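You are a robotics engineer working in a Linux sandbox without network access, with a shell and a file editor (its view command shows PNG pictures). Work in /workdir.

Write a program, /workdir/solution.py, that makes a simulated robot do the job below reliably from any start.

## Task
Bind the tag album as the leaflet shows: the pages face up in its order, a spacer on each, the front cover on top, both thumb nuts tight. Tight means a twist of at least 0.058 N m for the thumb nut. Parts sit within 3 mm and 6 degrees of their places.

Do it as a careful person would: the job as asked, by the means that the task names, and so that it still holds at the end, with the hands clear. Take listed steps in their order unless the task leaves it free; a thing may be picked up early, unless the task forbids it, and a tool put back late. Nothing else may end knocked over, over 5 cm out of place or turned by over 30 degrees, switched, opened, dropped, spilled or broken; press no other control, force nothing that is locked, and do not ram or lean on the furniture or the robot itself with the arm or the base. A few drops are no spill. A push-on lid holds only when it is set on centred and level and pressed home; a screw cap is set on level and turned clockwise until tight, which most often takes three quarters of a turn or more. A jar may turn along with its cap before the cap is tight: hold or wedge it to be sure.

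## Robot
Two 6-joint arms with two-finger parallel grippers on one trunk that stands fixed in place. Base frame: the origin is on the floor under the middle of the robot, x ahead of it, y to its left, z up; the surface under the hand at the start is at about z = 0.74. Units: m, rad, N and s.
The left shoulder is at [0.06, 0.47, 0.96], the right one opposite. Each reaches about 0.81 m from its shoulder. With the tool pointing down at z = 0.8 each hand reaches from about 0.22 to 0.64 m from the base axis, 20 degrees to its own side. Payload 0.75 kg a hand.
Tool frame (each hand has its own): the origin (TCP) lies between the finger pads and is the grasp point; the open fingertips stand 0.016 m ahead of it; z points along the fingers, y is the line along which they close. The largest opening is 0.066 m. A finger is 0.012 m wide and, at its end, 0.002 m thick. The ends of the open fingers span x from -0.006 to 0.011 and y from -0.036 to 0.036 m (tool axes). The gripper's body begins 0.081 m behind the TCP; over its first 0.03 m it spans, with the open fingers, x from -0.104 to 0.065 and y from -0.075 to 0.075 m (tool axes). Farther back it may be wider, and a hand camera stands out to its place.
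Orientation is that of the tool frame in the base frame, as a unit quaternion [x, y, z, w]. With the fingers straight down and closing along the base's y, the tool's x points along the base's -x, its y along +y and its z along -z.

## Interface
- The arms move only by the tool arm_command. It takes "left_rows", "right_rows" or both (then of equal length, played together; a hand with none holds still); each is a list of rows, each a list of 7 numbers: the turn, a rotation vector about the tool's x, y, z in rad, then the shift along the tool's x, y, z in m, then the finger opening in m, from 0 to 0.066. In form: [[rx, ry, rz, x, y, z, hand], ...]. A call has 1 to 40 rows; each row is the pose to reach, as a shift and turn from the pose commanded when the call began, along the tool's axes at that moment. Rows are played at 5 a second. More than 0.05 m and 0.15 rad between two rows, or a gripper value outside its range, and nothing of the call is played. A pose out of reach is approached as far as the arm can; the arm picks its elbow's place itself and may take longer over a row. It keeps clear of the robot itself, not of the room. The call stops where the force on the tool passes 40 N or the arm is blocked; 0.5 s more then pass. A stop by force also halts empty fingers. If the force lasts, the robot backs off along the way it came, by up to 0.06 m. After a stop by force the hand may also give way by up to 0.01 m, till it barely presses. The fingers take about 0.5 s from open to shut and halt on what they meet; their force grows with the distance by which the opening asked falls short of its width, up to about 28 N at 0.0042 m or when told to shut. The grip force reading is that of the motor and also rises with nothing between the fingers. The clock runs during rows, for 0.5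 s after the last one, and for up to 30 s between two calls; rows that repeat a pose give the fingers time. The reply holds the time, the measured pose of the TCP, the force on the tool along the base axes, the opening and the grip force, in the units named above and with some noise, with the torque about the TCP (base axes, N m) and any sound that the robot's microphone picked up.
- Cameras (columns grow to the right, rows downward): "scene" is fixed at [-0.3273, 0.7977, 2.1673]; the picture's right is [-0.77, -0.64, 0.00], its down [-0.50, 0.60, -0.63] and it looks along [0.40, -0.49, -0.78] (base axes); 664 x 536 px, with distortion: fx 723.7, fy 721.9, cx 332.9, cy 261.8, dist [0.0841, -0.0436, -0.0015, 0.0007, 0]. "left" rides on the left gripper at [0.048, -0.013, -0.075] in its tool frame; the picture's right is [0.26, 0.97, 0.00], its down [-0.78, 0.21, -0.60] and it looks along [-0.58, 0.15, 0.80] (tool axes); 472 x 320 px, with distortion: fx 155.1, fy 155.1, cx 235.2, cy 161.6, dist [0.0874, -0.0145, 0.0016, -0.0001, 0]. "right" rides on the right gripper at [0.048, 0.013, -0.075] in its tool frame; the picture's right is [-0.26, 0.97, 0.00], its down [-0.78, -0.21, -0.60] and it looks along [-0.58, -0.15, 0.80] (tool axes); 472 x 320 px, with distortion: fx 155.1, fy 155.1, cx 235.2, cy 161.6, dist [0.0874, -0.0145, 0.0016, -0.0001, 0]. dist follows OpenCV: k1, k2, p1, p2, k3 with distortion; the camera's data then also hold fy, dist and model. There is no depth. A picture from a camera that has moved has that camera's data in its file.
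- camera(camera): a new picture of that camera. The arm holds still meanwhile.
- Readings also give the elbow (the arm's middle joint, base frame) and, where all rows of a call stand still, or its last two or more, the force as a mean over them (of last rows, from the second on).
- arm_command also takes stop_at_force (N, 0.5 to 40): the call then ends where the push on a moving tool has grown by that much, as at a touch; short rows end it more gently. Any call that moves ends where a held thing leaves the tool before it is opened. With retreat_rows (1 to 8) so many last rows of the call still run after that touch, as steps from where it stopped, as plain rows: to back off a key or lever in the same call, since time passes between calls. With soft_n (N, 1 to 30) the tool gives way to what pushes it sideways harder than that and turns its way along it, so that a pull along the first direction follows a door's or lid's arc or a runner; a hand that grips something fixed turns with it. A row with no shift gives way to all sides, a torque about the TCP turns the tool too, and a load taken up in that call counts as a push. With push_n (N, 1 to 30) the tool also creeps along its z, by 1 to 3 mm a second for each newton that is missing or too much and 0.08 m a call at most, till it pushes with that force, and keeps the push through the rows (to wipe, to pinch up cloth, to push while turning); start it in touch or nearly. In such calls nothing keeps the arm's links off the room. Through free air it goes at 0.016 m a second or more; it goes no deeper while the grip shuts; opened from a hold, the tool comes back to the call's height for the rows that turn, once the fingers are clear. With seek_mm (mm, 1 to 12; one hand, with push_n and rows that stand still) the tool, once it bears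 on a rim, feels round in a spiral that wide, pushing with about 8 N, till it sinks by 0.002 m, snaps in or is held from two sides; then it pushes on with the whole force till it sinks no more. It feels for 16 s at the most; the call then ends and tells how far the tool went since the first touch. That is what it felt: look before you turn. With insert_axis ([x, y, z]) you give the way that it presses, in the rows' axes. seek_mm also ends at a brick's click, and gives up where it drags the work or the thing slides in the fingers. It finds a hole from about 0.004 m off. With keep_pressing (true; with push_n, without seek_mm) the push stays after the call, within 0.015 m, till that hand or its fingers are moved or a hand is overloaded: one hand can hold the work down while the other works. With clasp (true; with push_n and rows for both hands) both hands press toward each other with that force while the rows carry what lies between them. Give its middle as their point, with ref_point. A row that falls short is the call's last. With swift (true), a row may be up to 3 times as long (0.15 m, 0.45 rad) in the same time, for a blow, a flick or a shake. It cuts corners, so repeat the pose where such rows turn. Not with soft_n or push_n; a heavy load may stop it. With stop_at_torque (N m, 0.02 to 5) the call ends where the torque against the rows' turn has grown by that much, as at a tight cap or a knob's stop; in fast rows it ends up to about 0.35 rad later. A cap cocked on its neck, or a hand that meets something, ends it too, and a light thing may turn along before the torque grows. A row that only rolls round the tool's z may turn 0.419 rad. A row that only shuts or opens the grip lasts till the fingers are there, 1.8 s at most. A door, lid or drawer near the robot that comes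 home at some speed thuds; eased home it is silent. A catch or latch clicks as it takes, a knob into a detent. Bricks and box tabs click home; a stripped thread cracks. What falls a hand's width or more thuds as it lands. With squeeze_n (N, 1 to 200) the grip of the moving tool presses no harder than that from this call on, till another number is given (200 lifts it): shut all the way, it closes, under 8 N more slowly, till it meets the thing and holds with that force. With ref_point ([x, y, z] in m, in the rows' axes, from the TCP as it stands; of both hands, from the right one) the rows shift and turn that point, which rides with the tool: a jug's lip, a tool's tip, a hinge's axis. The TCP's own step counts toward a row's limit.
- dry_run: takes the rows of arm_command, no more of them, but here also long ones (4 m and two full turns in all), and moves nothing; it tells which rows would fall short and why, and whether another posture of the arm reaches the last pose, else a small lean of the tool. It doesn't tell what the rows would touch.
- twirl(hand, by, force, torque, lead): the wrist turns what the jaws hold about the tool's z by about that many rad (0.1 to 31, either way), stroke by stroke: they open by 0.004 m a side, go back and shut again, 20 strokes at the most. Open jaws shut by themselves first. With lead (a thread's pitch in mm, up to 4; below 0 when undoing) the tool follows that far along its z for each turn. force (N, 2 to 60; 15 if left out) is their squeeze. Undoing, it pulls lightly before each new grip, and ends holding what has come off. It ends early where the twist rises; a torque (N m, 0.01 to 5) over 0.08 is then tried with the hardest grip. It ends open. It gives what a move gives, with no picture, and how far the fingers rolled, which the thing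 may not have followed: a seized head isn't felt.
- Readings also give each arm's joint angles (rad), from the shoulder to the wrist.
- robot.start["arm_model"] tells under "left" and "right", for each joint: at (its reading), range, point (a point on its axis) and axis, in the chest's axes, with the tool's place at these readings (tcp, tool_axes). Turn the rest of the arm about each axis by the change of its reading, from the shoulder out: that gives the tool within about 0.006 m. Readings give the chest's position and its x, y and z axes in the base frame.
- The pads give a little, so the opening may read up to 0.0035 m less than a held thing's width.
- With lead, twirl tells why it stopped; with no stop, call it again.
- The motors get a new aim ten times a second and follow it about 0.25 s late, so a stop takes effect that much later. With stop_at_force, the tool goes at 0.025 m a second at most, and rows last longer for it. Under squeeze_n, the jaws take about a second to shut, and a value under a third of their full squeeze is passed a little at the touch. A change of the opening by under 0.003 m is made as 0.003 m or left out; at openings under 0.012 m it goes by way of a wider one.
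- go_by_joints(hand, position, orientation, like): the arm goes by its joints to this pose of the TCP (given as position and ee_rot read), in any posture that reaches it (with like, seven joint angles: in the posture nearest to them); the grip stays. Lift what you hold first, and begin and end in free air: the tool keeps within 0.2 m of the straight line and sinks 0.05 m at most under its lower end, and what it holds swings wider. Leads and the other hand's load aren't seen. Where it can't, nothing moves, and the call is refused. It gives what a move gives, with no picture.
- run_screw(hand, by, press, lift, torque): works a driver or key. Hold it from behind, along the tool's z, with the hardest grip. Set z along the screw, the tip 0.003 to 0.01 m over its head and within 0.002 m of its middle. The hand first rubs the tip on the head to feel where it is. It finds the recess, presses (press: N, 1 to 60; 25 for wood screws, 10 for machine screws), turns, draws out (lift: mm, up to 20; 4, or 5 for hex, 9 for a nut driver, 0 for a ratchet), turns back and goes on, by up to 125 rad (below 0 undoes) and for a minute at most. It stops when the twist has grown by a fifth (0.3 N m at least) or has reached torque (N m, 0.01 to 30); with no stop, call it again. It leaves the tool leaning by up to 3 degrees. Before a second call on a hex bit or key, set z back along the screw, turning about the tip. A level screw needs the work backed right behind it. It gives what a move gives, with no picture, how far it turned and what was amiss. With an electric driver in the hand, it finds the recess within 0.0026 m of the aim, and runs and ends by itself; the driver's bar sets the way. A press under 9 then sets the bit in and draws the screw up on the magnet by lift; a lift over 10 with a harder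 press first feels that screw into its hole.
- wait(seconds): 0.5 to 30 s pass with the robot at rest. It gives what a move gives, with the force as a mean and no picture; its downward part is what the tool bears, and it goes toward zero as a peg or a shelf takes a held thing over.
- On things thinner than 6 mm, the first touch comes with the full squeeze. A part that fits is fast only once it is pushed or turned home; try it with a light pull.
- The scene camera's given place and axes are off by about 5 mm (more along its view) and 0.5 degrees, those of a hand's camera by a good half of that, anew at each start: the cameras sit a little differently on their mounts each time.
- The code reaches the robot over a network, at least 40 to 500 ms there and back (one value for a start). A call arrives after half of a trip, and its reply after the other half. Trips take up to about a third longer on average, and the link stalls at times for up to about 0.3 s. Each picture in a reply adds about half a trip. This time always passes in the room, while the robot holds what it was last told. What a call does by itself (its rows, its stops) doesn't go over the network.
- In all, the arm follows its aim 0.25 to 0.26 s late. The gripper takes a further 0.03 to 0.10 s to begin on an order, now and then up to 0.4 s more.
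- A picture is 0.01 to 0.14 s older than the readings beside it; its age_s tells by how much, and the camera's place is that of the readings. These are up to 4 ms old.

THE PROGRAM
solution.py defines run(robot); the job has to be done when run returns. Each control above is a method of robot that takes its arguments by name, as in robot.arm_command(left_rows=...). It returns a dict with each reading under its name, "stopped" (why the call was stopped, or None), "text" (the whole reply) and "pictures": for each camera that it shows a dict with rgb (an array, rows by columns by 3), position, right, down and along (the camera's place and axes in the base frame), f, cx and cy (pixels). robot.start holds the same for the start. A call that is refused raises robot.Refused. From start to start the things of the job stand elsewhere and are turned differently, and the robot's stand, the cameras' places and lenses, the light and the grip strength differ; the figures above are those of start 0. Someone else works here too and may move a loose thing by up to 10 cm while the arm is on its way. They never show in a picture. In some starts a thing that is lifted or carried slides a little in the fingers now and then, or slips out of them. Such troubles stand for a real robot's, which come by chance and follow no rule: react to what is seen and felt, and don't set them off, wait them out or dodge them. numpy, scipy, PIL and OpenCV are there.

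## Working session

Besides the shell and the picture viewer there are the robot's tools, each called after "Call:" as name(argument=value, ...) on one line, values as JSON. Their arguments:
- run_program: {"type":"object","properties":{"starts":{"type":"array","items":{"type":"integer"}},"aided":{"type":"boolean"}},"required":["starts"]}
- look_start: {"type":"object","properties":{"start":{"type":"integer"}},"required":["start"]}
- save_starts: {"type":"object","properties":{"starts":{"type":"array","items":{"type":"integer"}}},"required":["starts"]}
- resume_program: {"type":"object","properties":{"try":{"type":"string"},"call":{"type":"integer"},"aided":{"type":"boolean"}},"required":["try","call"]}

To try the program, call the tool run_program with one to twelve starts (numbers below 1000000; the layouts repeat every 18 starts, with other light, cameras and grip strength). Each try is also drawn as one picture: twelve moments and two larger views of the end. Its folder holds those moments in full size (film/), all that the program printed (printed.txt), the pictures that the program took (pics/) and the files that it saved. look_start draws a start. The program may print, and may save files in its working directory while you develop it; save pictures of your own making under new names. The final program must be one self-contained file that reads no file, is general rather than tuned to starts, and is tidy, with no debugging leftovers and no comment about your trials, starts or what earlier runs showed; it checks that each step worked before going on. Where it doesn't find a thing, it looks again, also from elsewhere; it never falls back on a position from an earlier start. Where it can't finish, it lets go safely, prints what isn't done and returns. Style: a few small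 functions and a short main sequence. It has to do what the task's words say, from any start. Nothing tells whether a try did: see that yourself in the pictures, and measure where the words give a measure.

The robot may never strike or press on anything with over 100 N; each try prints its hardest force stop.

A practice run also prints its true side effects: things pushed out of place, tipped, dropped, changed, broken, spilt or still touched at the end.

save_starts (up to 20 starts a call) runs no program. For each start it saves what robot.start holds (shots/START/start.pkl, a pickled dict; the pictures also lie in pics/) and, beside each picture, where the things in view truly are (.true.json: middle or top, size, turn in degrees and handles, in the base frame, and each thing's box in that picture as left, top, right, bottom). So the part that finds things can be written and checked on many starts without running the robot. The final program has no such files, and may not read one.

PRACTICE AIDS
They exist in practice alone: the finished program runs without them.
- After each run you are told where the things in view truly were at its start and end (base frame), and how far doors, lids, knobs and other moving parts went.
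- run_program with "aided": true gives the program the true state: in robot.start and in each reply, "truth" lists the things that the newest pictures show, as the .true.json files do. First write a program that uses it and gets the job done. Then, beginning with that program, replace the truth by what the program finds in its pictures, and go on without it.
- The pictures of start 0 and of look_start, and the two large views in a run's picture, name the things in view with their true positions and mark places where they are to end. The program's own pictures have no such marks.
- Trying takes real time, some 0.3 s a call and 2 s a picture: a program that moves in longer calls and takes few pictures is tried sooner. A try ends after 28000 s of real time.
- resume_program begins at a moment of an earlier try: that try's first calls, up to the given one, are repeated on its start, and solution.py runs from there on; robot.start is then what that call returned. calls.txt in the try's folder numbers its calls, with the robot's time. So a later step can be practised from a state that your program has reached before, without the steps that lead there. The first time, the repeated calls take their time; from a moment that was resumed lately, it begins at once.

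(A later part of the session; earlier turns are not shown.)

```bash
cd /workdir; ls; ls src; wc -l src/*; cat mk.sh; cat dev.py; cat main_dev.py
```

```text
__pycache__
ba.pkl
ba.py
col.pkl
ctl.py
dbg.py
dev.py
ds.py
fv.py
kin.py
lib.py
main_dev.py
mk.sh
mont.py
pics
plot.py
runs
shots
solution.py
src
start0
t1.py
t1.txt
t10.py
t11.py
t12.py
t13.py
t14.py
t15.py
t16.py
t17.py
t18.py
t19.py
t2.py
t20.py
t21.py
t22.py
t23.py
t24.py
t25.py
t26.py
t27.py
t28.py
t29.py
t3.py
t30.py
t31.py
t32.py
t33.py
t34.py
t4.py
t5.py
t6.py
t7.py
t8.py
t9.py
tv.sh
v
vis0.py
a_geo.py
b_parts.py
c_view.py
d_arm.py
e_world.py
f_survey.py
g_grasp.py
h_bind.py
m_dbg.py
   59 src/a_geo.py
   36 src/b_parts.py
  158 src/c_view.py
  177 src/d_arm.py
  151 src/e_world.py
  109 src/f_survey.py
  202 src/g_grasp.py
  117 src/h_bind.py
   12 src/m_dbg.py
 1021 total
cat src/[a-m]_*.py > lib.py
import pickle, numpy as np, traceback, time
import lib
class Logged:
    """Development proxy: records every call and reply."""
    def __init__(s,robot):
        s._r=robot; s.start=robot.start; s.Refused=robot.Refused; s.log=[('start',{},s._clean(robot.start))]; s.n=0
    def _clean(s,r):
        return {k:(v if k!='pictures' else {a:dict(b) for a,b in v.items()}) for k,v in r.items()}
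    def __getattr__(s,n):
        if n.startswith('__'): raise AttributeError(n)
        f=getattr(s._r,n)
        def g(**k):
            r=f(**k); c=s._clean(r); s.n+=1
            if r.get('stopped'): lib.note('STOPPED',len(s.log),r['stopped'])
            s.log.append((n,k,c)); return r
        return g
    def save(s):
        pickle.dump(s.log,open('log.pkl','wb')); pickle.dump(lib.FITS,open('fits.pkl','wb'))
        open('trace.txt','w').write('\n'.join(lib.TRACE)+'\n')
def snap(W,name):
    d=dict(spread=W.spread,boards=W.boards,edge=W.edge,stack=[W.things.index(t) for t in W.stack],start=W.robot.log[0][2],
      things=[(t.pose,W.things.index(t.base),t.height) for t in W.things],
      arms=[{k:v for k,v in a.__dict__.items() if k not in('robot',)} for a in W.arms])
    pickle.dump(d,open(f'snap_{name}.pkl','wb')); lib.note('SNAP',name,'log',len(W.robot.log)-1,'clock',W.robot.log[-1][2].get('clock'))
def restore(robot,path):
    d=pickle.load(open(path,'rb')); robot.start=d['start']; robot.log[0]=('start',{},d['start'])
    W=lib.World(robot,lib.parts()); W.spread,W.boards,W.edge=d['spread'],d['boards'],d['edge']
    W.stack=[W.things[i] for i in d['stack']]
    for t,(p,b,h) in zip(W.things,d['things']): t.pose,t.base,t.height=p,W.things[b],h
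    for a,x in zip(W.arms,d['arms']): a.__dict__.update(x)
    return W
def tr(robot,names=('back cover',)):
    T=robot.log[-1][2].get('truth') or []
    lib.note('   TRUTH',[(t['name'][-6:],t['centre'],t['yaw'],t['tilt']) for t in T if abs(t['centre'][1])<0.13 and 'board' not in t['name']])
import sys
sys.path.insert(0,'/workdir')
from dev import *
from lib import *
def run(robot):
    robot=Logged(robot)
    try:
        W=World(robot,parts()); survey(W); snap(W,'survey')
        lay_out(W); snap(W,'laid'); tr(robot)
        T=W.things
        for i,t in enumerate([T[0],T[7],T[1],T[8],T[2],T[9],T[3],T[10],T[4],T[11],T[6]]):
            add_layer(W,t); snap(W,i); tr(robot)
    except Exception: print(traceback.format_exc()[-600:])
    finally: robot.save()
```

```bash
cd /workdir; cat src/a_geo.py src/b_parts.py src/c_view.py
```

```text
from itertools import islice, product

import cv2
import numpy as np
from numpy.linalg import inv, norm
from scipy.ndimage import map_coordinates
from scipy.spatial import ConvexHull
from scipy.spatial.transform import Rotation

MM = 0.001
TABLE, BOARD, RISER = 0.740, 0.748, 0.756


# ---------------------------------------------------------------- geometry

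def pose(shift=(0, 0, 0), turn=(0, 0, 0)):
    T = np.eye(4)
    T[:3, :3] = cv2.Rodrigues(np.array(turn, float))[0]
    T[:3, 3] = shift
    return T


def flat(x=0.0, y=0.0, z=0.0, yaw=0.0):
    return pose((x, y, z), (0, 0, yaw))


def up(height):
    return pose((0, 0, height))


def nudge(step):
    return pose(step[:3], step[3:])


def twist(T):
    return np.r_[T[:3, 3], Rotation.from_matrix(T[:3, :3]).as_rotvec()]


def carry(T, points):
    return points @ T[:3, :3].T + T[:3, 3]


def heading(T):
    return np.arctan2(T[1, 0], T[0, 0])


def slope(function, size, step=1e-5):
    """Value and numerical Jacobian of a function at zero."""
    value = function(np.zeros(size))
    return value, np.stack([(function(d) - value) / step for d in np.eye(size) * step], -1)


def block(x0, x1, half_width, depth=0.0):
    return np.array([(x, y, z) for x in (x0, x1) for y in (-half_width, half_width) for z in (0, -depth)]) * MM


def lathe(y, *rings):
    angles = np.arange(24) * np.pi / 12
    return np.array([(r * np.cos(a), y + r * np.sin(a), z) for r, z in rings for a in angles]) * MM


# ---------------------------------------------------------------- the parts

class Shape:
    """A part's frame lies on its top face between the holes, with x towards the free end."""

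    def __init__(self, body, label=None, holes=True):
        self.body, self.label = body, label
        self.middle = np.r_[body.mean(0)[:2], 0]
        self.radius = norm(body[:, :2] - self.middle[:2], axis=1).max()
        self.thick = -body[:, 2].min()
        gaps = [lathe(y, (3.5, 0), (3.5, -self.thick / MM)) for y in (-17, 17) if holes] + ([] if label is None else [label])
        self.pieces = [(body, 1)] + [(gap, -1) for gap in gaps]


PAGE = Shape(block(-10, 116, 29, 2.25), block(14, 76, 23.1))
FRONT = Shape(block(-10, 125, 29, 3), block(17, 122, 26.1))
BACK = Shape(block(-10, 125, 29, 3), block(19.2, 121.1, 24.9), holes=False)
SPACER = Shape(block(-9, 9, 29, 5))
NUT = Shape(lathe(0, (6.5, 0), (9, -3), (9, -13.5)), holes=False)
POST = 0.051
FINGER = np.array([(8.8, 0, 15.7), (8.8, 1.5, 15.7), (-1.15, 0, 15.7), (-1.15, 1.5, 15.7),
                   (14.9, 0, -14), (14.9, 13.7, -14), (-11.15, 2.6, -14), (-11.15, 13.7, -14)]) * MM
PALM = np.array(list(product(np.linspace(-104, 65, 9), np.linspace(-75, 75, 7), [-75]))) * MM

# log(red / green), log(blue / green), log brightness over the surroundings
COLOURS = {"pink": (0.33, 0.03, 0.15), "yellow": (0.15, -0.68, 0.03), "green": (-0.16, -0.24, -0.03),
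           "blue": (-0.16, 0.15, 0.04), "purple": (0.20, 0.26, 0.05), "teal": (-0.33, -0.04, -0.2),
           "brown": (0.30, -0.20, -0.48), "brass": (0.30, -0.88, -0.45), "white": (0.04, -0.10, 0.3),
           "board": (0.15, -0.28, 0.15), "table": (0.26, -0.38, -0.05), "black": (0.1, -0.1, -1.6)}


def posts(height):
    """What shows of the posts above a stack of that height, in the back cover's frame."""
    return [(lathe(y, (1.7, POST / MM), (2.5, POST / MM - 0.8), (2.5, max(height / MM, 30))), 1) for y in (-17, 17)]


# ---------------------------------------------------------------- pictures

def fingers(opening):
    return [(FINGER + (0, opening / 2, 0)) * (1, side, 1) for side in (-1, 1)]


class View:
    """One picture of a hand's camera. Poses given to it are in the camera's frame."""

    def __init__(self, shot):
        self.shot, self.screens = shot, []
        rgb = np.asarray(shot["rgb"], np.float32)
        self.light = (rgb / 255) ** 2.2
        light = np.log(cv2.GaussianBlur(rgb, (0, 0), 0.6) + 8)
        bright = light.mean(-1)
        lit = (bright > 4.0).astype(np.float32)
        around = cv2.blur(bright * lit + 0.005, (91, 91)) / cv2.blur(lit + 0.001, (91, 91))
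        look = np.stack([light[..., 0] - light[..., 1], light[..., 2] - light[..., 1], bright - around], -1)
        scale = np.float32((0.09, 0.1, 0.3))
        odds = np.float32(list(COLOURS.values())) / scale
        odds = np.moveaxis(look / scale @ odds.T - (odds ** 2).sum(1) / 2, -1, 0)
        odds = np.exp(odds - odds.max(0))
        self.maps = dict(zip(COLOURS, odds / odds.sum(0)))
        self.maps["yellow"] += self.maps["brass"]

    def pixels(self, points):
        depth = np.maximum(points[..., 2], 1e-3)
        x, y = points[..., 0] / depth, points[..., 1] / depth
        k1, k2, p1, p2, k3 = self.shot["dist"]
        r = np.minimum(x * x + y * y, 4.0)
        grow = 1 + r * (k1 + r * (k2 + r * k3))
        return np.stack([self.shot["f"] * (x * grow + 2 * p1 * x * y + p2 * (r + 2 * x * x)) + self.shot["cx"],
                         self.shot["fy"] * (y * grow + p1 * (r + 2 * y * y) + 2 * p2 * x * y) + self.shot["cy"]], -1)

    def screen(self, corners):
        """Notes a convex body that hides what lies behind it."""
        self.screens.append(ConvexHull(corners[:, :2] / corners[:, 2:]).equations)

    def shows(self, points, margin=3):
        rays = points / np.maximum(points[..., 2:], 1e-3)
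        at = self.pixels(points)
        free = ((at > margin) & (at < np.array(self.light.shape[1::-1]) - margin)).all(-1)
        for sides in self.screens:
            free &= (rays @ sides.T).max(-1) > margin / self.shot["f"]
        return free

    def sample(self, image, at):
        if image.ndim == 3:
            return np.stack([self.sample(image[..., c], at) for c in range(3)], -1)
        return map_coordinates(image, (at[..., 1], at[..., 0]), order=1, mode="nearest")

    def outline(self, T, piece, sense):
        """Points on the outline of a convex piece, their pixels, and the normals that lead off the part."""
        corners = carry(T, piece)
        rays = corners[:, :2] / np.maximum(corners[:, 2:], 1e-3)
        ring = cv2.convexHull(rays.astype(np.float32), returnPoints=False)[:, 0]
        ring = np.r_[ring, ring[0]]
        length = np.r_[0, np.cumsum(norm(np.diff(rays[ring], axis=0), axis=1))] * self.shot["f"]
        marks = np.linspace(0, length[-1], int(np.clip(length[-1] / 2.5, 8, 160)), endpoint=False)
        points = np.stack([np.interp(marks + np.c_[[-1.5, 0, 1.5]], length, piece[ring, i], period=length[-1])
                           for i in range(3)], -1)
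        before, at, after = self.pixels(carry(T, points))
        along = after - before
        smooth = norm(along, axis=1) > 0.92 * (norm(at - before, axis=1) + norm(after - at, axis=1))
        normals = sense * along[:, ::-1] * (1, -1) / (norm(along, axis=1)[:, None] + 1e-9)
        points = points[1]
        if sense < 0:  # what shows through a hole is bounded by the rims opposite to its outer outline
            points[:, 2] = piece[:, 2].min() - points[:, 2]
        keep = smooth & self.shows(carry(T, points))
        return points[keep], self.pixels(carry(T, points[keep])), normals[keep]

    def edges(self, at, normals, colour, reach):
        """How far along each normal the part's colour ends, and whether there is a clear edge."""
        steps = np.arange(-reach - 2, reach + 2.1, 0.5)
        line = at[:, None] + normals[:, None] * steps[:, None]
        aside = normals[:, None, ::-1] * (0.7, -0.7)
        light = (self.sample(self.light, line + aside) + self.sample(self.light, line - aside)) / 2
        like = self.sample(self.maps[colour], line)
        jump = norm(light[:, 5:-1] - light[:, 1:-5], axis=-1)
        inner = jump[:, 1:-1]
        contrast = inner / np.sqrt((light[:, 6:-2] + light[:, 2:-6]).mean(-1) + 1e-3)
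        worth = np.sqrt(contrast) * (0.3 + np.maximum(like[:, :-8] - like[:, 8:], -0.25))
        worth *= (inner >= jump[:, :-2]) * (inner >= jump[:, 2:]) * np.exp(-0.5 * (steps[4:-4] / reach) ** 2)
        rows, best = np.arange(len(at)), worth.argmax(1)
        a, b, c = (jump[rows, best + k] for k in range(3))
        offset = steps[4:-4][best] + 0.25 * (c - a) / np.maximum(2 * b - a - c, 1e-6)
        return offset, (worth[rows, best] > 0) & (contrast[rows, best] > 0.055)

    def fit(self, T, pieces, colour, prior, spread, reaches=(4, 3, 2, 2)):
        """Lays outlines on the picture's edges. Gives the pose, what the edges alone tell, and their support."""
        for reach in reaches:
            points, at, normals = (np.concatenate(p) for p in zip(*(self.outline(T, *piece) for piece in pieces)))
            if len(points) < 8:
                return None
            offset, clear = self.edges(at, normals, colour, reach)
            J = slope(lambda d: (self.pixels(carry(T @ nudge(d), points)) * normals).sum(1), 6)[1]
            step, firm = np.zeros(6), inv(spread)
            for scale in (reach, reach / 2, reach / 4, reach / 4):
                weight = clear / (1 + ((offset - J @ step) / scale) ** 2) / 0.7 ** 2
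                known, pull = J.T @ (J * weight[:, None]), J.T @ (weight * offset)
                step = np.linalg.solve(known + firm, pull + firm @ twist(inv(T) @ prior))
            T = T @ nudge(step)
        good = clear & (np.abs(offset - J @ step) < 0.9)
        self.last = (at + normals * offset[:, None], at + normals * (J @ step)[:, None], good, normals, points, T, pieces, colour, list(self.screens), {k: v for k, v in self.shot.items() if k != 'rgb'})
        return T, known, pull - known @ step, good.mean()

    def best_fit(self, starts, shape, colour, spread):
        """The best supported fit from several starting poses, and its support."""
        best = (None, 0.0)
        for T in starts:
            found = self.fit(T, shape.pieces, colour, T, spread)
            if found and found[3] > best[1]:
                best = (found[0], found[3])
            if best[1] > 0.85:
                break
        return best


def match(sights, shape, colour, reach, swing, taken=()):
    """The shift (within reach along x and y) and turn (within swing) that best lay a shape on its colour.

    Each sight is a picture with the same unshifted pose as it lies before that camera. Taken are bodies,
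    in that pose's frame, that account for the colour where they lie.
    """
    cell = max(np.max(reach) / 250, shape.radius / 50, 0.7 * MM)
    size, span = int((shape.radius + 5 * MM) / cell), (np.ones(2) * reach / cell).astype(int)
    x, y = np.meshgrid(*(np.arange(-size - n, size + n + 1) * cell for n in span))
    plane, total, weights = np.stack([x, y, 0 * x], -1), 0, 1e-6
    for view, T in sights:
        points = carry(T, plane + shape.middle - (0, 0, shape.thick / 2))
        like = view.maps[colour] - (0 if shape.label is None else 0.5 * view.maps["white"])
        weight = view.shows(points, 1) / norm(points, axis=-1) ** 4
        total, weights = total + weight * view.sample(like, view.pixels(points)), weights + weight
    like, window = (total / weights).astype(np.float32), plane[span[1]:-span[1], span[0]:-span[0]]
    for body in taken:
        corners = cv2.convexHull(((body - shape.middle)[:, :2] / cell + span + size).round().astype(np.int32))
        cv2.fillConvexPoly(like, corners, 0)
    steps = 0 if shape is NUT else int(swing * shape.radius / (2 * cell))
    best = (-np.inf,)
    for yaw in np.arange(-steps, steps + 1) * swing / max(steps, 1):
        scores = cv2.matchTemplate(like, stencil(shape, carry(flat(yaw=-yaw), window)), cv2.TM_CCORR)
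        _, score, _, place = cv2.minMaxLoc(scores)
        best = max(best, (score, *(place - span) * cell, yaw))
    score, dx, dy, yaw = best
    return pose(shape.middle) @ flat(dx, dy, 0, yaw) @ pose(-shape.middle), score


def stencil(shape, points):
    """Weights that favour a shape's face and count against its label and its surroundings."""
    def beyond(box):
        return (np.abs(points + shape.middle - box.mean(0)) - np.ptp(box, axis=0) / 2)[..., :2].max(-1)

    out = norm(points, axis=-1) - shape.radius if shape is NUT else beyond(shape.body)
    against = [(out > MM) & (out < 5 * MM)] + ([] if shape.label is None else [beyond(shape.label) < 0])
    face = (out < 0) & ~against[-1]
    return (face / face.sum() - sum(a / a.sum() for a in against) / len(against)).astype(np.float32)
```

```bash
cd /workdir; cat src/d_arm.py src/e_world.py
```

```text
# ---------------------------------------------------------------- the arms

JOINTS, STEERING = [0, 1, 3, 4, 5, 6], [0, 1, 4, 5]
DROOP = np.array([0, -12, 4, 0, -4, 0]) * 1e-3
FRICTION = np.array([2.5, 17, 8.5, 3, 3.5, 3.5]) * 1e-3
DOWN = np.diag([-1.0, 1, -1, 1])
OPEN = 0.066
# errors of an arm: joint zeros, sag under its weight, local remainder, camera mount
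ERRORS = np.r_[0.02, 0.02, 0.02, 0.04, 0.04, 0.05, 0.04, 0.04, 0.05, [0.0012] * 3, [0.005] * 3, [0.003] * 3, [0.005] * 3]
LOCAL = slice(9, 15)


class Trouble(Exception):
    """A step that cannot be done."""


class Arm:
    """Joint readings on one side, true poses on the other, and the errors that lie between them."""

    def __init__(self, robot, side, errors):
        self.robot, self.side, self.errors = robot, side, errors
        start, model = robot.start, robot.start["arm_model"][side]
        self.rest, self.limits, self.axes, self.points = (np.array(model[key])[JOINTS]
                                                          for key in ("at", "range", "axis", "point"))
        self.points += start["chest position"]
        self.axes /= norm(self.axes, axis=1)[:, None]
        self.tool = pose(np.add(model["tcp"], start["chest position"]),
                         Rotation.from_matrix(np.transpose(model["tool_axes"])).as_rotvec())
        self.lead, self.friction, self.grip, self.load = DROOP.copy(), FRICTION.copy(), OPEN, None
        self.read(start)
        shot = start["pictures"][side]
        lens = pose(shot["position"], Rotation.from_matrix(np.c_[shot["right"], shot["down"], shot["along"]]).as_rotvec())
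        self.lens = inv(self.forward(self.q)) @ lens

    def forward(self, q):
        T = np.eye(4)
        for axis, point, angle in zip(self.axes, self.points, q - self.rest):
            joint = pose(turn=axis * angle)
            joint[:3, 3] = point - joint[:3, :3] @ point
            T = T @ joint
        return T @ self.tool

    def hand(self, q=None, errors=None):
        """True pose of the tool."""
        q, e = self.q if q is None else q, self.errors if errors is None else errors
        upper, fore, tool = np.sin(np.cumsum(q[[1, 2, 4]]) + (0.2, 0, 0)) * (0.3, 0.3, 0.2)
        bend = e[:6].copy()
        bend[[1, 2, 4]] += e[6:9] * (upper + 0.6 * fore + 0.25 * tool - 0.35, fore + 0.4 * tool - 0.25, tool)
        T = self.forward(q + bend)
        return pose(T[:3, 3] + e[9:12], e[12:15]) @ pose(-T[:3, 3]) @ T

    def mount(self, errors=None):
        e = self.errors if errors is None else errors
        return pose(e[15:18]) @ self.lens @ pose(turn=e[18:21])

    def before(self, errors=None):
        """Turns poses in the room into poses before the camera."""
        return inv(self.hand(errors=errors) @ self.mount(errors))

    def held(self):
        """Pose of the held thing in the tool's frame. It is kept as the camera saw it."""
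        return self.mount() @ self.load

    def solve(self, goal, q, chain=None):
        chain, q = chain or self.hand, np.array(q, float)
        for _ in range(25):
            miss, J = slope(lambda d: twist(inv(goal) @ chain(q + d)), 6)
            step = np.linalg.solve(J.T @ J + 1e-7 * np.eye(6), J.T @ miss)
            q -= step / max(1, 2 * np.abs(step).max())
            if np.abs(miss).max() < 1e-3:
                break
        return q

    def read(self, reply):
        get = lambda key: reply[f"{self.side}_{key}"]
        told = pose(get("position"), Rotation.from_quat(get("ee_rot")).as_rotvec())
        self.q = self.solve(told, np.array(get("joint angles"))[JOINTS], self.forward)
        self.width, self.reply = get("width"), reply

    def plan(self, goal, spare=0.0):
        """Joint readings for a true pose, or None if it is out of reach or leaves less to spare at the limits."""
        wrist = carry(goal, np.array([0, 0, -0.2])) - self.points[1]
        if norm(wrist) > 0.612 - 0.06 * spare:
            return None
        bearing = np.arctan2(wrist[1], wrist[0]) * self.axes[0, 2]
        seed = np.array([bearing, 0.5, 1.5, 0, 1.1, 0])
        seed[5] = -heading(inv(self.hand(seed)) @ goal)
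        q = self.solve(goal, seed)
        q[5] = (q[5] + np.pi) % (2 * np.pi) - np.pi
        inside = (np.minimum(q - self.limits[:, 0], self.limits[:, 1] - q) > 0.04 + 0.4 * spare).all()
        return q if inside and q[2] > 0.35 + spare and q[4] > 0.1 + spare and norm(twist(inv(goal) @ self.hand(q))) < 1e-3 else None

    def command(self, rows, **options):
        reply = self.robot.arm_command(**{self.side + "_rows": [[*map(float, row), self.grip] for row in rows]}, **options)
        self.read(reply)
        return reply["stopped"]

    def drive(self, path, pace=0.004):
        """Follows joint readings. Before a joint sets off, its aim takes up the friction that it has to overcome."""
        start, last, lead, way = self.q, self.q, self.lead, np.zeros(6)
        band = self.friction * (1, 0.4 + 0.85 * np.sin(path[-1][1] + 0.2), 1, 1, 1, 1)
        aims = [last + lead]
        for q in path:
            moving = np.abs(q - last) > 4e-4
            way = np.where(moving, np.sign(q - last), way)
            lead, before, last = np.where(moving, DROOP + way * band, lead), last, np.where(moving, q, last)
            for aim in [before + lead, last + lead][len(aims) > 1:]:
                step = twist(inv(self.forward(aims[-1])) @ self.forward(aim))
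                rows = max(norm(step[:3]) / min(0.045, 1.5 * pace), norm(step[3:]) / 0.14)
                aims += list(np.linspace(aims[-1], aim, 2 + int(rows))[1:])
        aims += aims[-1:] * 2
        for first in range(0, len(aims) - 1, 30):
            base = inv(self.forward(aims[first]))
            stopped = self.command([np.roll(twist(base @ self.forward(aim)), 3) for aim in aims[first + 1:first + 31]])
            if stopped:
                self.lead = DROOP.copy()
                return stopped
        turned = (way * (self.lead - DROOP) < 0) & (np.abs(last - start) < 0.1)
        self.friction = np.clip(self.friction + 0.15 * turned * way * (last - self.q), FRICTION * 0.4, FRICTION * 1.8)
        moved = way * (self.q - start) > 1e-3
        self.lead = np.where(moved, lead, np.clip(aims[-1] - self.q, DROOP - band, DROOP + band))
        return None

    def move(self, goal, pace=0.025):
        """Takes the tool to a true pose along a straight line, slowing down towards the end."""
        here, end = self.hand()[:3, 3], self.plan(goal)
        if end is None:
            raise Trouble(f"the {self.side} hand cannot reach {goal[:3, 3].round(3)}")
        length = norm(goal[:3, 3] - here) + 1e-6
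        longest, shares = min(pace / length, 0.12 / (np.abs(end - self.q).max() + 1e-6)), [1.0]
        while shares[0] > 0:
            shares.insert(0, shares[0] - min(longest, 0.003 / length + 0.7 * (1 - shares[0])))
        path = []
        for share in shares[1:]:
            q = self.q + share * (end - self.q)
            T = self.hand(q)
            T[:3, 3] = here + share * (goal[:3, 3] - here)
            path.append(self.solve(T, q))
        return self.drive(path, min(pace, 0.004 + length / 4))

    def miss(self, goal, held, q=None):
        """How far something held is from a level goal: along the room's axes, and about the vertical."""
        T = self.hand(q) @ held
        return np.r_[T[:3, 3] - goal[:3, 3], heading(T @ inv(goal))]

    def sink(self, goal, held, depth):
        """A short step down that steers towards the line over a goal. The elbow, which sticks, is left alone."""
        miss, J = slope(lambda d: self.miss(goal, held, self.q + d), 6)
        step = np.zeros(6)
        step[STEERING] = np.linalg.solve(J[:, STEERING], -np.r_[0.65 * miss[:2], depth, 0.5 * miss[3]])
        return self.drive([self.q + step])

    def glide(self, goal, held, depth, within=0.003):
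        """Sinks until something held is that far below a goal or goes no deeper. Astray, it does not pass the goal."""
        stalls = 0
        for _ in range(25):
            miss = self.miss(goal, held)
            note('   glide', miss * 1e3)
            if miss[2] < -depth or stalls > 2:
                return
            if norm(miss[:2]) > within and 0 < miss[2] < 0.004:
                self.sink(goal, held, -0.004 * (miss[2] < 1.2 * MM))
            else:
                self.sink(goal, held, min(0.0025, miss[2] + depth + 0.0012))
                stalls = stalls + 1 if miss[2] - 0.5 * MM < self.miss(goal, held)[2] < 0.003 else 0

    def relax(self):
        """Aims at the middle of the joints' dead bands, where the arm does not creep."""
        step = twist(inv(self.forward(self.q + self.lead)) @ self.forward(self.q + DROOP))
        self.command([np.roll(step, 3)] * 2)
        self.lead = DROOP.copy()

    def fingers_to(self, opening, squeeze=12):
        self.grip = opening
        self.command(np.zeros((3, 6)), squeeze_n=squeeze)


# ---------------------------------------------------------------- what is known of the room

LYING = [0.03, 0.03, 0.0003, 0.002, 0.002, 0.2]
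STRAYED = [0.03, 0.03, 0.006, 0.05, 0.05, 0.2]
ROUGH = np.diag([0.005, 0.005, 0.003, 0.02, 0.02, 0.06]) ** 2
PLAY = np.diag([0.0006, 0.0006, 0.0006, 0.01, 0.02, 0.025]) ** 2


class Thing:
    """A part. Once on the posts, it lies at a known height over its base, the back cover."""

    def __init__(self, name, shape, colour):
        self.name, self.shape, self.colour = name, shape, colour
        self.pose, self.slot, self.base, self.height = None, None, self, 0.0

    def where(self):
        return None if self.base.pose is None else self.base.pose @ up(self.height)


class World:
    """A Kalman filter over both arms' errors and the poses of the things."""

    def __init__(self, robot, things):
        self.robot, self.things, size = robot, things, len(ERRORS)
        self.arms = [Arm(robot, side, np.zeros(size)) for side in ("left", "right")]
        self.stack = [thing for thing in things if thing.shape is BACK]
        self.album = self.stack[0]
        for i, arm in enumerate(self.arms):
            arm.slot, arm.seen_from = np.arange(size) + i * size, arm.q
        for i, thing in enumerate(things):
            thing.slot = np.arange(6) + 2 * size + 6 * i
        self.forget()

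    def forget(self):
        self.spread = np.diag(np.r_[ERRORS, ERRORS, np.zeros(6 * len(self.things))] ** 2)
        for thing in self.things:
            thing.pose = None

    def place(self, thing, T, doubt=LYING):
        thing.pose = T
        self.spread[thing.slot] = self.spread[:, thing.slot] = 0
        self.spread[thing.slot, thing.slot] = np.square(doubt)

    def loosen(self, thing, shift, turn):
        self.spread[thing.slot, thing.slot] += np.square([shift, shift, 0, 0, 0, turn])

    def loose(self):
        return [thing for thing in self.things if thing.pose is not None and thing is not self.album]

    def view(self, arm, shot=None):
        view = View(shot or self.robot.camera(camera=arm.side)["pictures"][arm.side])
        keep, local = np.exp(-0.03 - norm(arm.q - arm.seen_from) / 0.8), arm.slot[LOCAL]
        arm.errors[LOCAL] *= keep
        self.spread[local] *= keep
        self.spread[:, local] *= keep
        self.spread[local, local] += (1 - keep ** 2) * ERRORS[LOCAL] ** 2
        arm.seen_from = arm.q
        for finger in fingers(arm.width):
            view.screen(carry(inv(arm.mount()), np.r_[finger[:4], finger[:4] + 2.2 * (finger[4:] - finger[:4])]))
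        return view

    def absorb(self, view, slots, predict, start, pieces, colour, needed, play=1e-10 * np.eye(6), **options):
        """Fits outlines near their predicted pose and, given enough support, learns from the fit."""
        def linear(change):
            T = predict(change)
            H = slope(lambda d: twist(inv(T) @ predict(change + d)), len(slots))[1]
            return T, H, H @ self.spread[np.ix_(slots, slots)] @ H.T + play

        change = np.zeros(len(self.spread))
        prior, H, spread = linear(change[slots])
        found = view.fit(start, pieces, colour, prior, spread, **options)
        self.last = (found, prior, spread)
        if found is None or found[3] < needed:
            return False
        T, known, pull, _ = found
        for _ in range(3):
            guess, H, spread = linear(change[slots])
            link, damp = self.spread[:, slots] @ H.T, inv(np.eye(6) + known @ spread)
            change = link @ damp @ (pull + known @ (twist(inv(guess) @ T) + H @ change[slots]))
        self.spread -= link @ damp @ known @ link.T
        self.spread = (self.spread + self.spread.T) / 2
        for arm in self.arms:
            arm.errors += change[arm.slot]
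        for thing in self.things:
            if thing.pose is not None:
                thing.pose = thing.pose @ nudge(change[thing.slot])
        return True

    def see_fingers(self, arm, view):
        view.screens = []
        return self.absorb(view, arm.slot, lambda d: inv(arm.mount(arm.errors + d)), inv(arm.mount()),
                           [(finger, 1) for finger in fingers(arm.width)], "black", 0.4, reaches=(12, 8, 4, 2, 2))

    def seen(self, arm, thing):
        """The thing's pose before the arm's camera, as a function of changes in the arm's errors and its pose."""
        def predict(d):
            return arm.before(arm.errors + d[:-6]) @ thing.base.pose @ nudge(d[-6:]) @ up(thing.height)
        return np.r_[arm.slot, thing.base.slot], predict

    def see(self, arm, view, thing, reach=0.012, swing=0.12, steady=False):
        """Looks for a thing close to where it is thought to be. Unless steady, it may have been shifted."""
        T, shape = arm.before() @ thing.where(), thing.shape
        share = in_sight(view, T, shape)
        self.last = None; self.score = (share, 0)
        if share < (0.55 if steady else 0.2):
            return False
        shift, score = match([(view, T)], shape, thing.colour, reach, swing)
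        self.score = (share, score)
        if score < 0.25 * share:
            return False
        shifts = [shift, flat()] + [flat(x, y) for x, y in product((-0.005, 0, 0.005), repeat=2) if (x or y) and not steady]
        found, support = view.best_fit([T @ shift for shift in shifts], shape, thing.colour, ROUGH)
        if support < 0.55:
            return False
        if not steady:
            self.loosen(thing.base, 0.5 * MM + norm((inv(T) @ found)[:2, 3]), 0.01 + abs(heading(inv(T) @ found)))
        options = {} if thing.base is thing else {"play": PLAY}
        return self.absorb(view, *self.seen(arm, thing), found, shape.pieces, thing.colour, 0.55, **options)

    def see_album(self, arm, view):
        """The top layer tells roughly where the posts are, their own outlines tell it exactly."""
        top = self.stack[-1]
        ok = self.see(arm, view, top); dbg('top', self, view)
        if not ok:
            return False
        self.absorb(view, *self.seen(arm, self.album), arm.before() @ self.album.pose, posts(top.height), "brass", 0.4,
                    reaches=(3, 2, 2)); dbg('posts', self, view)
        return True

    def search(self, sights, thing, levels, middle=(0.45, 0), reach=(0.22, 0.5), doubt=LYING):
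        """Looks for a thing in a whole area, in pictures given with the room as it lies before their cameras."""
        shape, best = thing.shape, (0.4, None)
        others = [other for other in self.things if other.base is not thing.base and other.where() is not None
                  and (other.colour == thing.colour or other.base is self.album)]
        for level in levels:
            start = flat(*middle, level + shape.thick) @ pose(-shape.middle)
            taken = [carry(inv(start) @ other.where(), other.shape.body) for other in others]
            shift, score = match([(view, before @ start) for view, before in sights], shape, thing.colour, reach, np.pi, taken)
            if score > best[0]:
                best = (score, start @ shift @ up(-thing.height))
        self.score = best[0]
        self.place(thing.base, best[1], doubt)
        return best[1] is not None


def in_sight(view, T, shape):
    """The share of a shape that a picture shows from close enough."""
    points = carry(T, shape.middle + (shape.body - shape.middle) * np.linspace(0.2, 1, 5)[:, None, None])
    return view.shows(points).mean() if points[..., 2].min() > 0.01 and points[..., 2].mean() < 0.33 else 0.0
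```

```bash
cd /workdir; cat src/f_survey.py src/g_grasp.py
```

```text
# ---------------------------------------------------------------- finding the parts

ORDER = ["pink", "yellow", "green", "blue", "purple"]
PARKED = (0.36, 0.34, 0.93, 0)
LOOKOUTS = [(0.36, 0.24, 0.92, 0), (0.47, 0.28, 0.90, 0), (0.45, 0.33, 0.90, -1.57), (0.48, 0.20, 0.89, -1.57),
            (0.42, 0.16, 0.90, 1.2), (0.41, 0.07, 0.90, 0)]


def over(arm, x, y, z, yaw):
    """A pose with the fingers down, given for the left arm and mirrored for the right."""
    side = np.sign(arm.points[0, 1])
    return flat(x, y * side, z, yaw * side) @ DOWN


def park(arm):
    rise(arm, 0.87)
    arm.move(over(arm, *PARKED), pace=0.04)


def rise(arm, height):
    here = arm.hand()
    if here[2, 3] < height - 0.005:
        arm.move(pose((0, 0, height - here[2, 3])) @ here)


def survey(world):
    """Pictures from several places teach the arms' errors; a second pass over them then finds all parts."""
    sights = []
    for arm in world.arms:
        park(arm)
    for arm in world.arms:
        for lookout in LOOKOUTS:
            arm.move(over(arm, *lookout), pace=0.04)
            sights.append((arm, arm.reply, world.robot.camera(camera=arm.side)["pictures"][arm.side]))
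        park(arm)
    learn(world, sights)
    corners = np.concatenate([carry(thing.pose, thing.shape.body) for thing in world.loose()])
    world.boards = [corners[side * corners[:, 1] > 0] for side in (1, -1)]
    world.edge = corners[:, 0].min() - 0.02


def learn(world, sights):
    now = [arm.reply for arm in world.arms]
    pages = [thing for thing in world.things if thing.shape is PAGE]
    for wanted, reach in ((pages, 0.04), (world.things, 0.015)):
        views = []
        for arm, reply, shot in sights:
            arm.read(reply)
            views.append((world.view(arm, shot), arm.before()))
        world.forget()
        for thing in wanted:
            level = {NUT: BOARD, BACK: TABLE}.get(thing.shape, RISER)
            world.search(views, thing, [level], reach=(0.22, 0.16 if thing.shape is BACK else 0.5))
        for arm, reply, shot in sights:
            arm.read(reply)
            world.see_fingers(arm, world.view(arm, shot))
            view = world.view(arm, shot)
            for thing in wanted:
                if thing.pose is not None:
                    world.see(arm, view, thing, reach, 0.2, steady=True)
    for arm, reply in zip(world.arms, now):
        arm.read(reply)


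def find(world, thing):
    """Searches anew for a thing that is not where it was, from one lookout after another."""
    if thing is world.album:
        thing = [layer for layer in world.stack if layer.shape is not SPACER][-1]
    last = thing.where()
    lookouts = [(arm, over(arm, *lookout)) for arm in world.arms for lookout in LOOKOUTS]
    if last is not None:
        lookouts.sort(key=lambda pair: norm(carry(pair[1], np.array([-0.02, 0, 0.16])) - last[:3, 3]))
    thing.base.pose = None
    lying = thing.base is world.album
    levels = [TABLE + BACK.thick + thing.height - thing.shape.thick] if lying else [TABLE, BOARD, RISER]
    for arm, lookout in lookouts:
        make_way(world, arm)
        arm.grip = OPEN
        arm.move(lookout, pace=0.04)
        view = world.view(arm)
        see_others(world, arm, view)
        found = world.search([(view, arm.before())], thing, levels, lookout[:2, 3], 0.18, LYING if lying else STRAYED)
        note('find', thing.name, found, world.score)
        if found and world.see(arm, view, thing):
            return
        thing.base.pose = None
    raise Trouble(f"the {thing.name} is nowhere to be seen")


def make_way(world, arm):
    """Parks the other arm and lifts this one clear of everything."""
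    for other in world.arms:
        if other is not arm and norm(other.hand()[:3, 3] - over(other, *PARKED)[:3, 3]) > 0.03:
            park(other)
    rise(arm, 0.84)


def see_others(world, arm, view, but=None):
    for thing in world.loose():
        if thing is not but:
            world.see(arm, view, thing, 0.005, 0.06, steady=True)


def parts():
    return ([Thing(colour + " page", PAGE, colour) for colour in ORDER]
            + [Thing("back cover", BACK, "teal"), Thing("front cover", FRONT, "teal")]
            + [Thing("spacer", SPACER, "brown") for _ in ORDER] + [Thing("thumb nut", NUT, "yellow") for _ in range(2)])


# ---------------------------------------------------------------- taking and setting down

ASIDE = 0.018
AROUND = np.arange(12) * np.pi / 6
TIPS = np.array([0.003, 0, 0.0157])


def hold_at(x, z, yaw=0.0, lean=0.0, y=0.0, pad=0.003):
    """A tool pose in a part's frame, with the middle of the fingertips at (x, y, z)."""
    return flat(x, y, z, yaw) @ pose(turn=(0, lean, 0)) @ DOWN @ pose((-pad, 0, -0.0157 - 0.005 * abs(np.sin(lean))))


def grasps(world, thing, final):
    """Tool poses in the thing's frame with the widths they close on, best first. Final ones serve to thread it."""
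    shape = thing.shape
    for lean in sorted(np.arange(-4, 5) * 0.15, key=lambda lean: abs(lean - 0.35 * (final and shape is SPACER))):
        if shape is BACK:
            low = max(0.027, world.stack[-1].height + 0.003)
            yield from ((hold_at(0, low, yaw, lean), 0.039) for yaw in (np.pi, 0))
            yield from ((hold_at(0, low, yaw, lean, y), 0.005) for yaw in AROUND for y in (-0.017, 0.017))
        elif shape is NUT and not (final and lean):
            yield from ((hold_at(0, -0.0105, yaw, lean, pad=0), 0.018) for yaw in AROUND)
        elif shape is SPACER:
            yield from ((hold_at(0, -0.0062, yaw, lean), 0.058) for yaw in (0, np.pi) if -0.2 - 0.3 * (not final) < lean < 0.5)
            yield from ((hold_at(0, -0.0062, yaw, lean), 0.018) for yaw in (np.pi / 2, -np.pi / 2) if not final)
        elif shape is not NUT:
            yield hold_at(0.025, -0.0035 - shape.thick, 0, lean), 0.058
            yield from [] if final else [(hold_at(0.055, -0.0035 - shape.thick, np.pi, lean), 0.058)]


def aside(tool):
    """Shifts a tool pose far enough for its camera to see what lay under the held thing."""
    return pose(-ASIDE * np.r_[tool[:2, 0], 0] / norm(tool[:2, 0])) @ tool


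def reaches(arm, tool, heights=(0, 0.06)):
    return all(arm.plan(up(height) @ tool, 0.2) is not None for height in heights)


def obstacles(world, thing):
    """The corners of all things but this one, the album taken as high as its posts."""
    bodies = [carry(other.pose, other.shape.body) for other in world.loose() if other is not thing]
    if thing is not world.album and world.album.pose is not None:
        bodies.append(carry(world.album.pose @ up(POST), BACK.body))
    return bodies


def apart(points, bodies, gap):
    """Whether points stay that far from all bodies in plan, or that far above them."""
    return all((np.maximum((np.c_[points[:, :2], np.ones(len(points))] @ ConvexHull(body[:, :2]).equations.T).max(1),
                           points[:, 2] - body[:, 2].max()) > gap).all() for body in bodies)


def room_for(tool, width, bodies):
    return apart(carry(tool, np.concatenate([PALM, *fingers(min(OPEN, width + 0.02))])), bodies, 0.003)


def holds(world, thing, start, final):
    """The hands, grasps and widths with which a thing can be taken up from a pose."""
    arms, bodies = sorted(world.arms, key=lambda arm: norm(arm.points[1] - start[:3, 3])), obstacles(world, thing)
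    for grasp, width in grasps(world, thing, final):
        for arm in roles(world, world.album.pose)[1:] if final and thing.shape is NUT else arms:
            if reaches(arm, start @ grasp) and room_for(start @ grasp, width, bodies):
                yield arm, grasp, width


def way(world, thing, options, goal, final):
    """The first of these holds that brings a thing to a goal, with the turn by which it may end otherwise."""
    for arm, grasp, width in options:
        turns = [0, np.pi][:1 + (thing.shape is SPACER)]
        for turn in AROUND[:1 if final else None] - heading(grasp @ DOWN) if thing.shape is NUT else turns:
            end = goal @ flat(yaw=turn) @ grasp
            if reaches(arm, end) and (reaches(arm, aside(end)) if final else room_for(end, width, obstacles(world, thing))):
                return arm, grasp, width, flat(yaw=turn)
    return None


def route(world, thing, goal, final):
    """A way to the goal, or else a way to a free spot on the table from which there is one, and that spot."""
    direct = way(world, thing, holds(world, thing, thing.pose, final), goal, final)
    if direct:
        return *direct, None
    options = list(holds(world, thing, thing.pose, False))
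    yaws = [0] if thing.shape is NUT else AROUND + heading(thing.pose) % AROUND[1] - np.pi
    for spot in islice(spots(world, thing, yaws, (0.42, 0.1 * np.sign(thing.pose[1, 3]), 0)), 500 * bool(options)):
        first = way(world, thing, options, spot, False)
        if first and way(world, thing, holds(world, thing, spot, final), goal, final):
            return *first, spot
    raise Trouble(f"the {thing.name} lies out of reach")


def spots(world, thing, yaws, near):
    """Free places for a thing on the table between the boards, the nearest first."""
    bodies, corners = world.boards + obstacles(world, thing), thing.shape.body
    outline = np.linspace(corners, np.roll(corners, len(corners) // 2, 0), 5).reshape(-1, 3)
    grid = product(np.arange(0.22, 0.56, 0.01), np.arange(-0.2, 0.2, 0.01), yaws)
    for x, y, yaw in sorted(grid, key=lambda place: norm(np.subtract(place, near) * (1, 1, 0.05))):
        spot = flat(x, y, TABLE + thing.shape.thick, yaw)
        own = carry(spot, outline)
        if own[:, 0].min() > world.edge and apart(own * (1, 1, 0), bodies, 0.036):
            yield spot


def look(world, arm, thing):
    view = world.view(arm)
    if thing is world.album:
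        return world.see_album(arm, view)
    found = world.see(arm, view, thing); dbg(thing.name, world, view)
    if found:
        see_others(world, arm, view, thing)
    return found


def in_hand(arm, view, thing):
    """Measures anew how a held thing lies in the fingers, and tells whether it is there."""
    held = arm.held()
    link = slope(lambda d: twist(inv(held) @ nudge(d) @ held), 6)[1]
    doubt = link @ np.diag([0.004, 0.001, 0.003, 0.02, 0.1, 0.02]) ** 2 @ link.T
    pitched = (inv(arm.mount()) @ pose(TIPS, (0, pitch, 0)) @ pose(-TIPS) @ held for pitch in (0, 0.15, -0.15, 0.3, -0.3))
    starts = (T @ shift for T in pitched for shift in (flat(), match([(view, T)], thing.shape, thing.colour, 0.012, 0.06)[0]))
    found, support = view.best_fit(starts, thing.shape, thing.colour, doubt)
    note('in hand', thing.name, support, None if found is None else twist(inv(arm.load) @ found) * 1e3); dbg('held', None, view)
    if support > 0.55:
        arm.load = found
        view.screen(carry(found, thing.shape.body))
    return support > 0.55


def close_in(world, arm, thing, grasp, heights=(0.06, 0.03, 0.013), within=0.002):
    """Brings the open fingers to a grasp in steps, looking at each. Tells whether the thing is between them."""
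    for height in heights:
        for _ in range(4):
            if arm.plan(up(height) @ thing.where() @ grasp) is None:
                return False
            arm.move(up(height) @ thing.where() @ grasp)
            if not look(world, arm, thing):
                return False
            if norm(arm.miss(thing.where(), inv(grasp))[:2]) < 0.002 + 0.1 * height:
                break
    arm.glide(thing.where(), inv(grasp), -0.6 * MM, within)
    return look(world, arm, thing) and norm(arm.miss(thing.where(), inv(grasp))[:3]) < 0.005


def take(world, arm, thing, grasp, width):
    """Grips a thing and lifts it. Tells whether it is in the hand."""
    make_way(world, arm)
    arm.grip = min(OPEN, width + 0.02)
    if not close_in(world, arm, thing, grasp):
        return False
    note('take', thing.name, arm.side, twist(inv(thing.pose @ grasp) @ arm.hand()) * 1e3)
    arm.fingers_to(0.0, 12 if thing.shape in (PAGE, FRONT) else 25)
    arm.load = arm.before() @ thing.pose
    note('width', arm.width * 1e3)
    if abs(arm.width - width) < 0.005:
        arm.move(up(0.055) @ arm.hand(), pace=0.01)
        if abs(arm.width - width) < 0.005 and in_hand(arm, world.view(arm), thing):
            world.place(thing, None)
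            return True
        arm.move(thing.pose @ grasp, pace=0.01)
    let_go(arm, width + 0.02)
    return False


def let_go(arm, opening=OPEN):
    arm.fingers_to(min(opening, OPEN))
    arm.load = None
    arm.move(up(0.06) @ arm.hand(), pace=0.01)


def lost(world, arm, thing):
    """Notes where a thing left the hand."""
    T = arm.hand() @ arm.held()
    world.place(thing, flat(*T[:2, 3], TABLE + thing.shape.thick, heading(T)), STRAYED)
    let_go(arm)


def set_down(world, arm, thing, spot):
    carried = not arm.move(up(max(0.02, 0.81 - spot[2, 3])) @ spot @ inv(arm.held()))
    if not (carried and in_hand(arm, world.view(arm), thing)):
        return lost(world, arm, thing)
    arm.move(up(0.012) @ spot @ inv(arm.held()))
    arm.glide(spot, arm.held(), 0)
    let_go(arm, arm.width + 0.02)
    world.place(thing, spot)


def fetch(world, thing, goal, final):
    """Gets a thing into a hand that reaches the goal with it, if need be by way of a free spot on the table."""
    for _ in range(8):
        if thing.pose is None:
            find(world, thing)
        arm, grasp, width, turn, spot = route(world, thing, goal, final)
        note('plan', thing.name, arm.side, width, twist(grasp @ DOWN)[3:], spot is not None and twist(spot))
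        if not take(world, arm, thing, grasp, width):
            find(world, thing)
        elif spot is None:
            return arm, turn
        else:
            set_down(world, arm, thing, spot @ turn)
    raise Trouble(f"the {thing.name} cannot be picked up")
```

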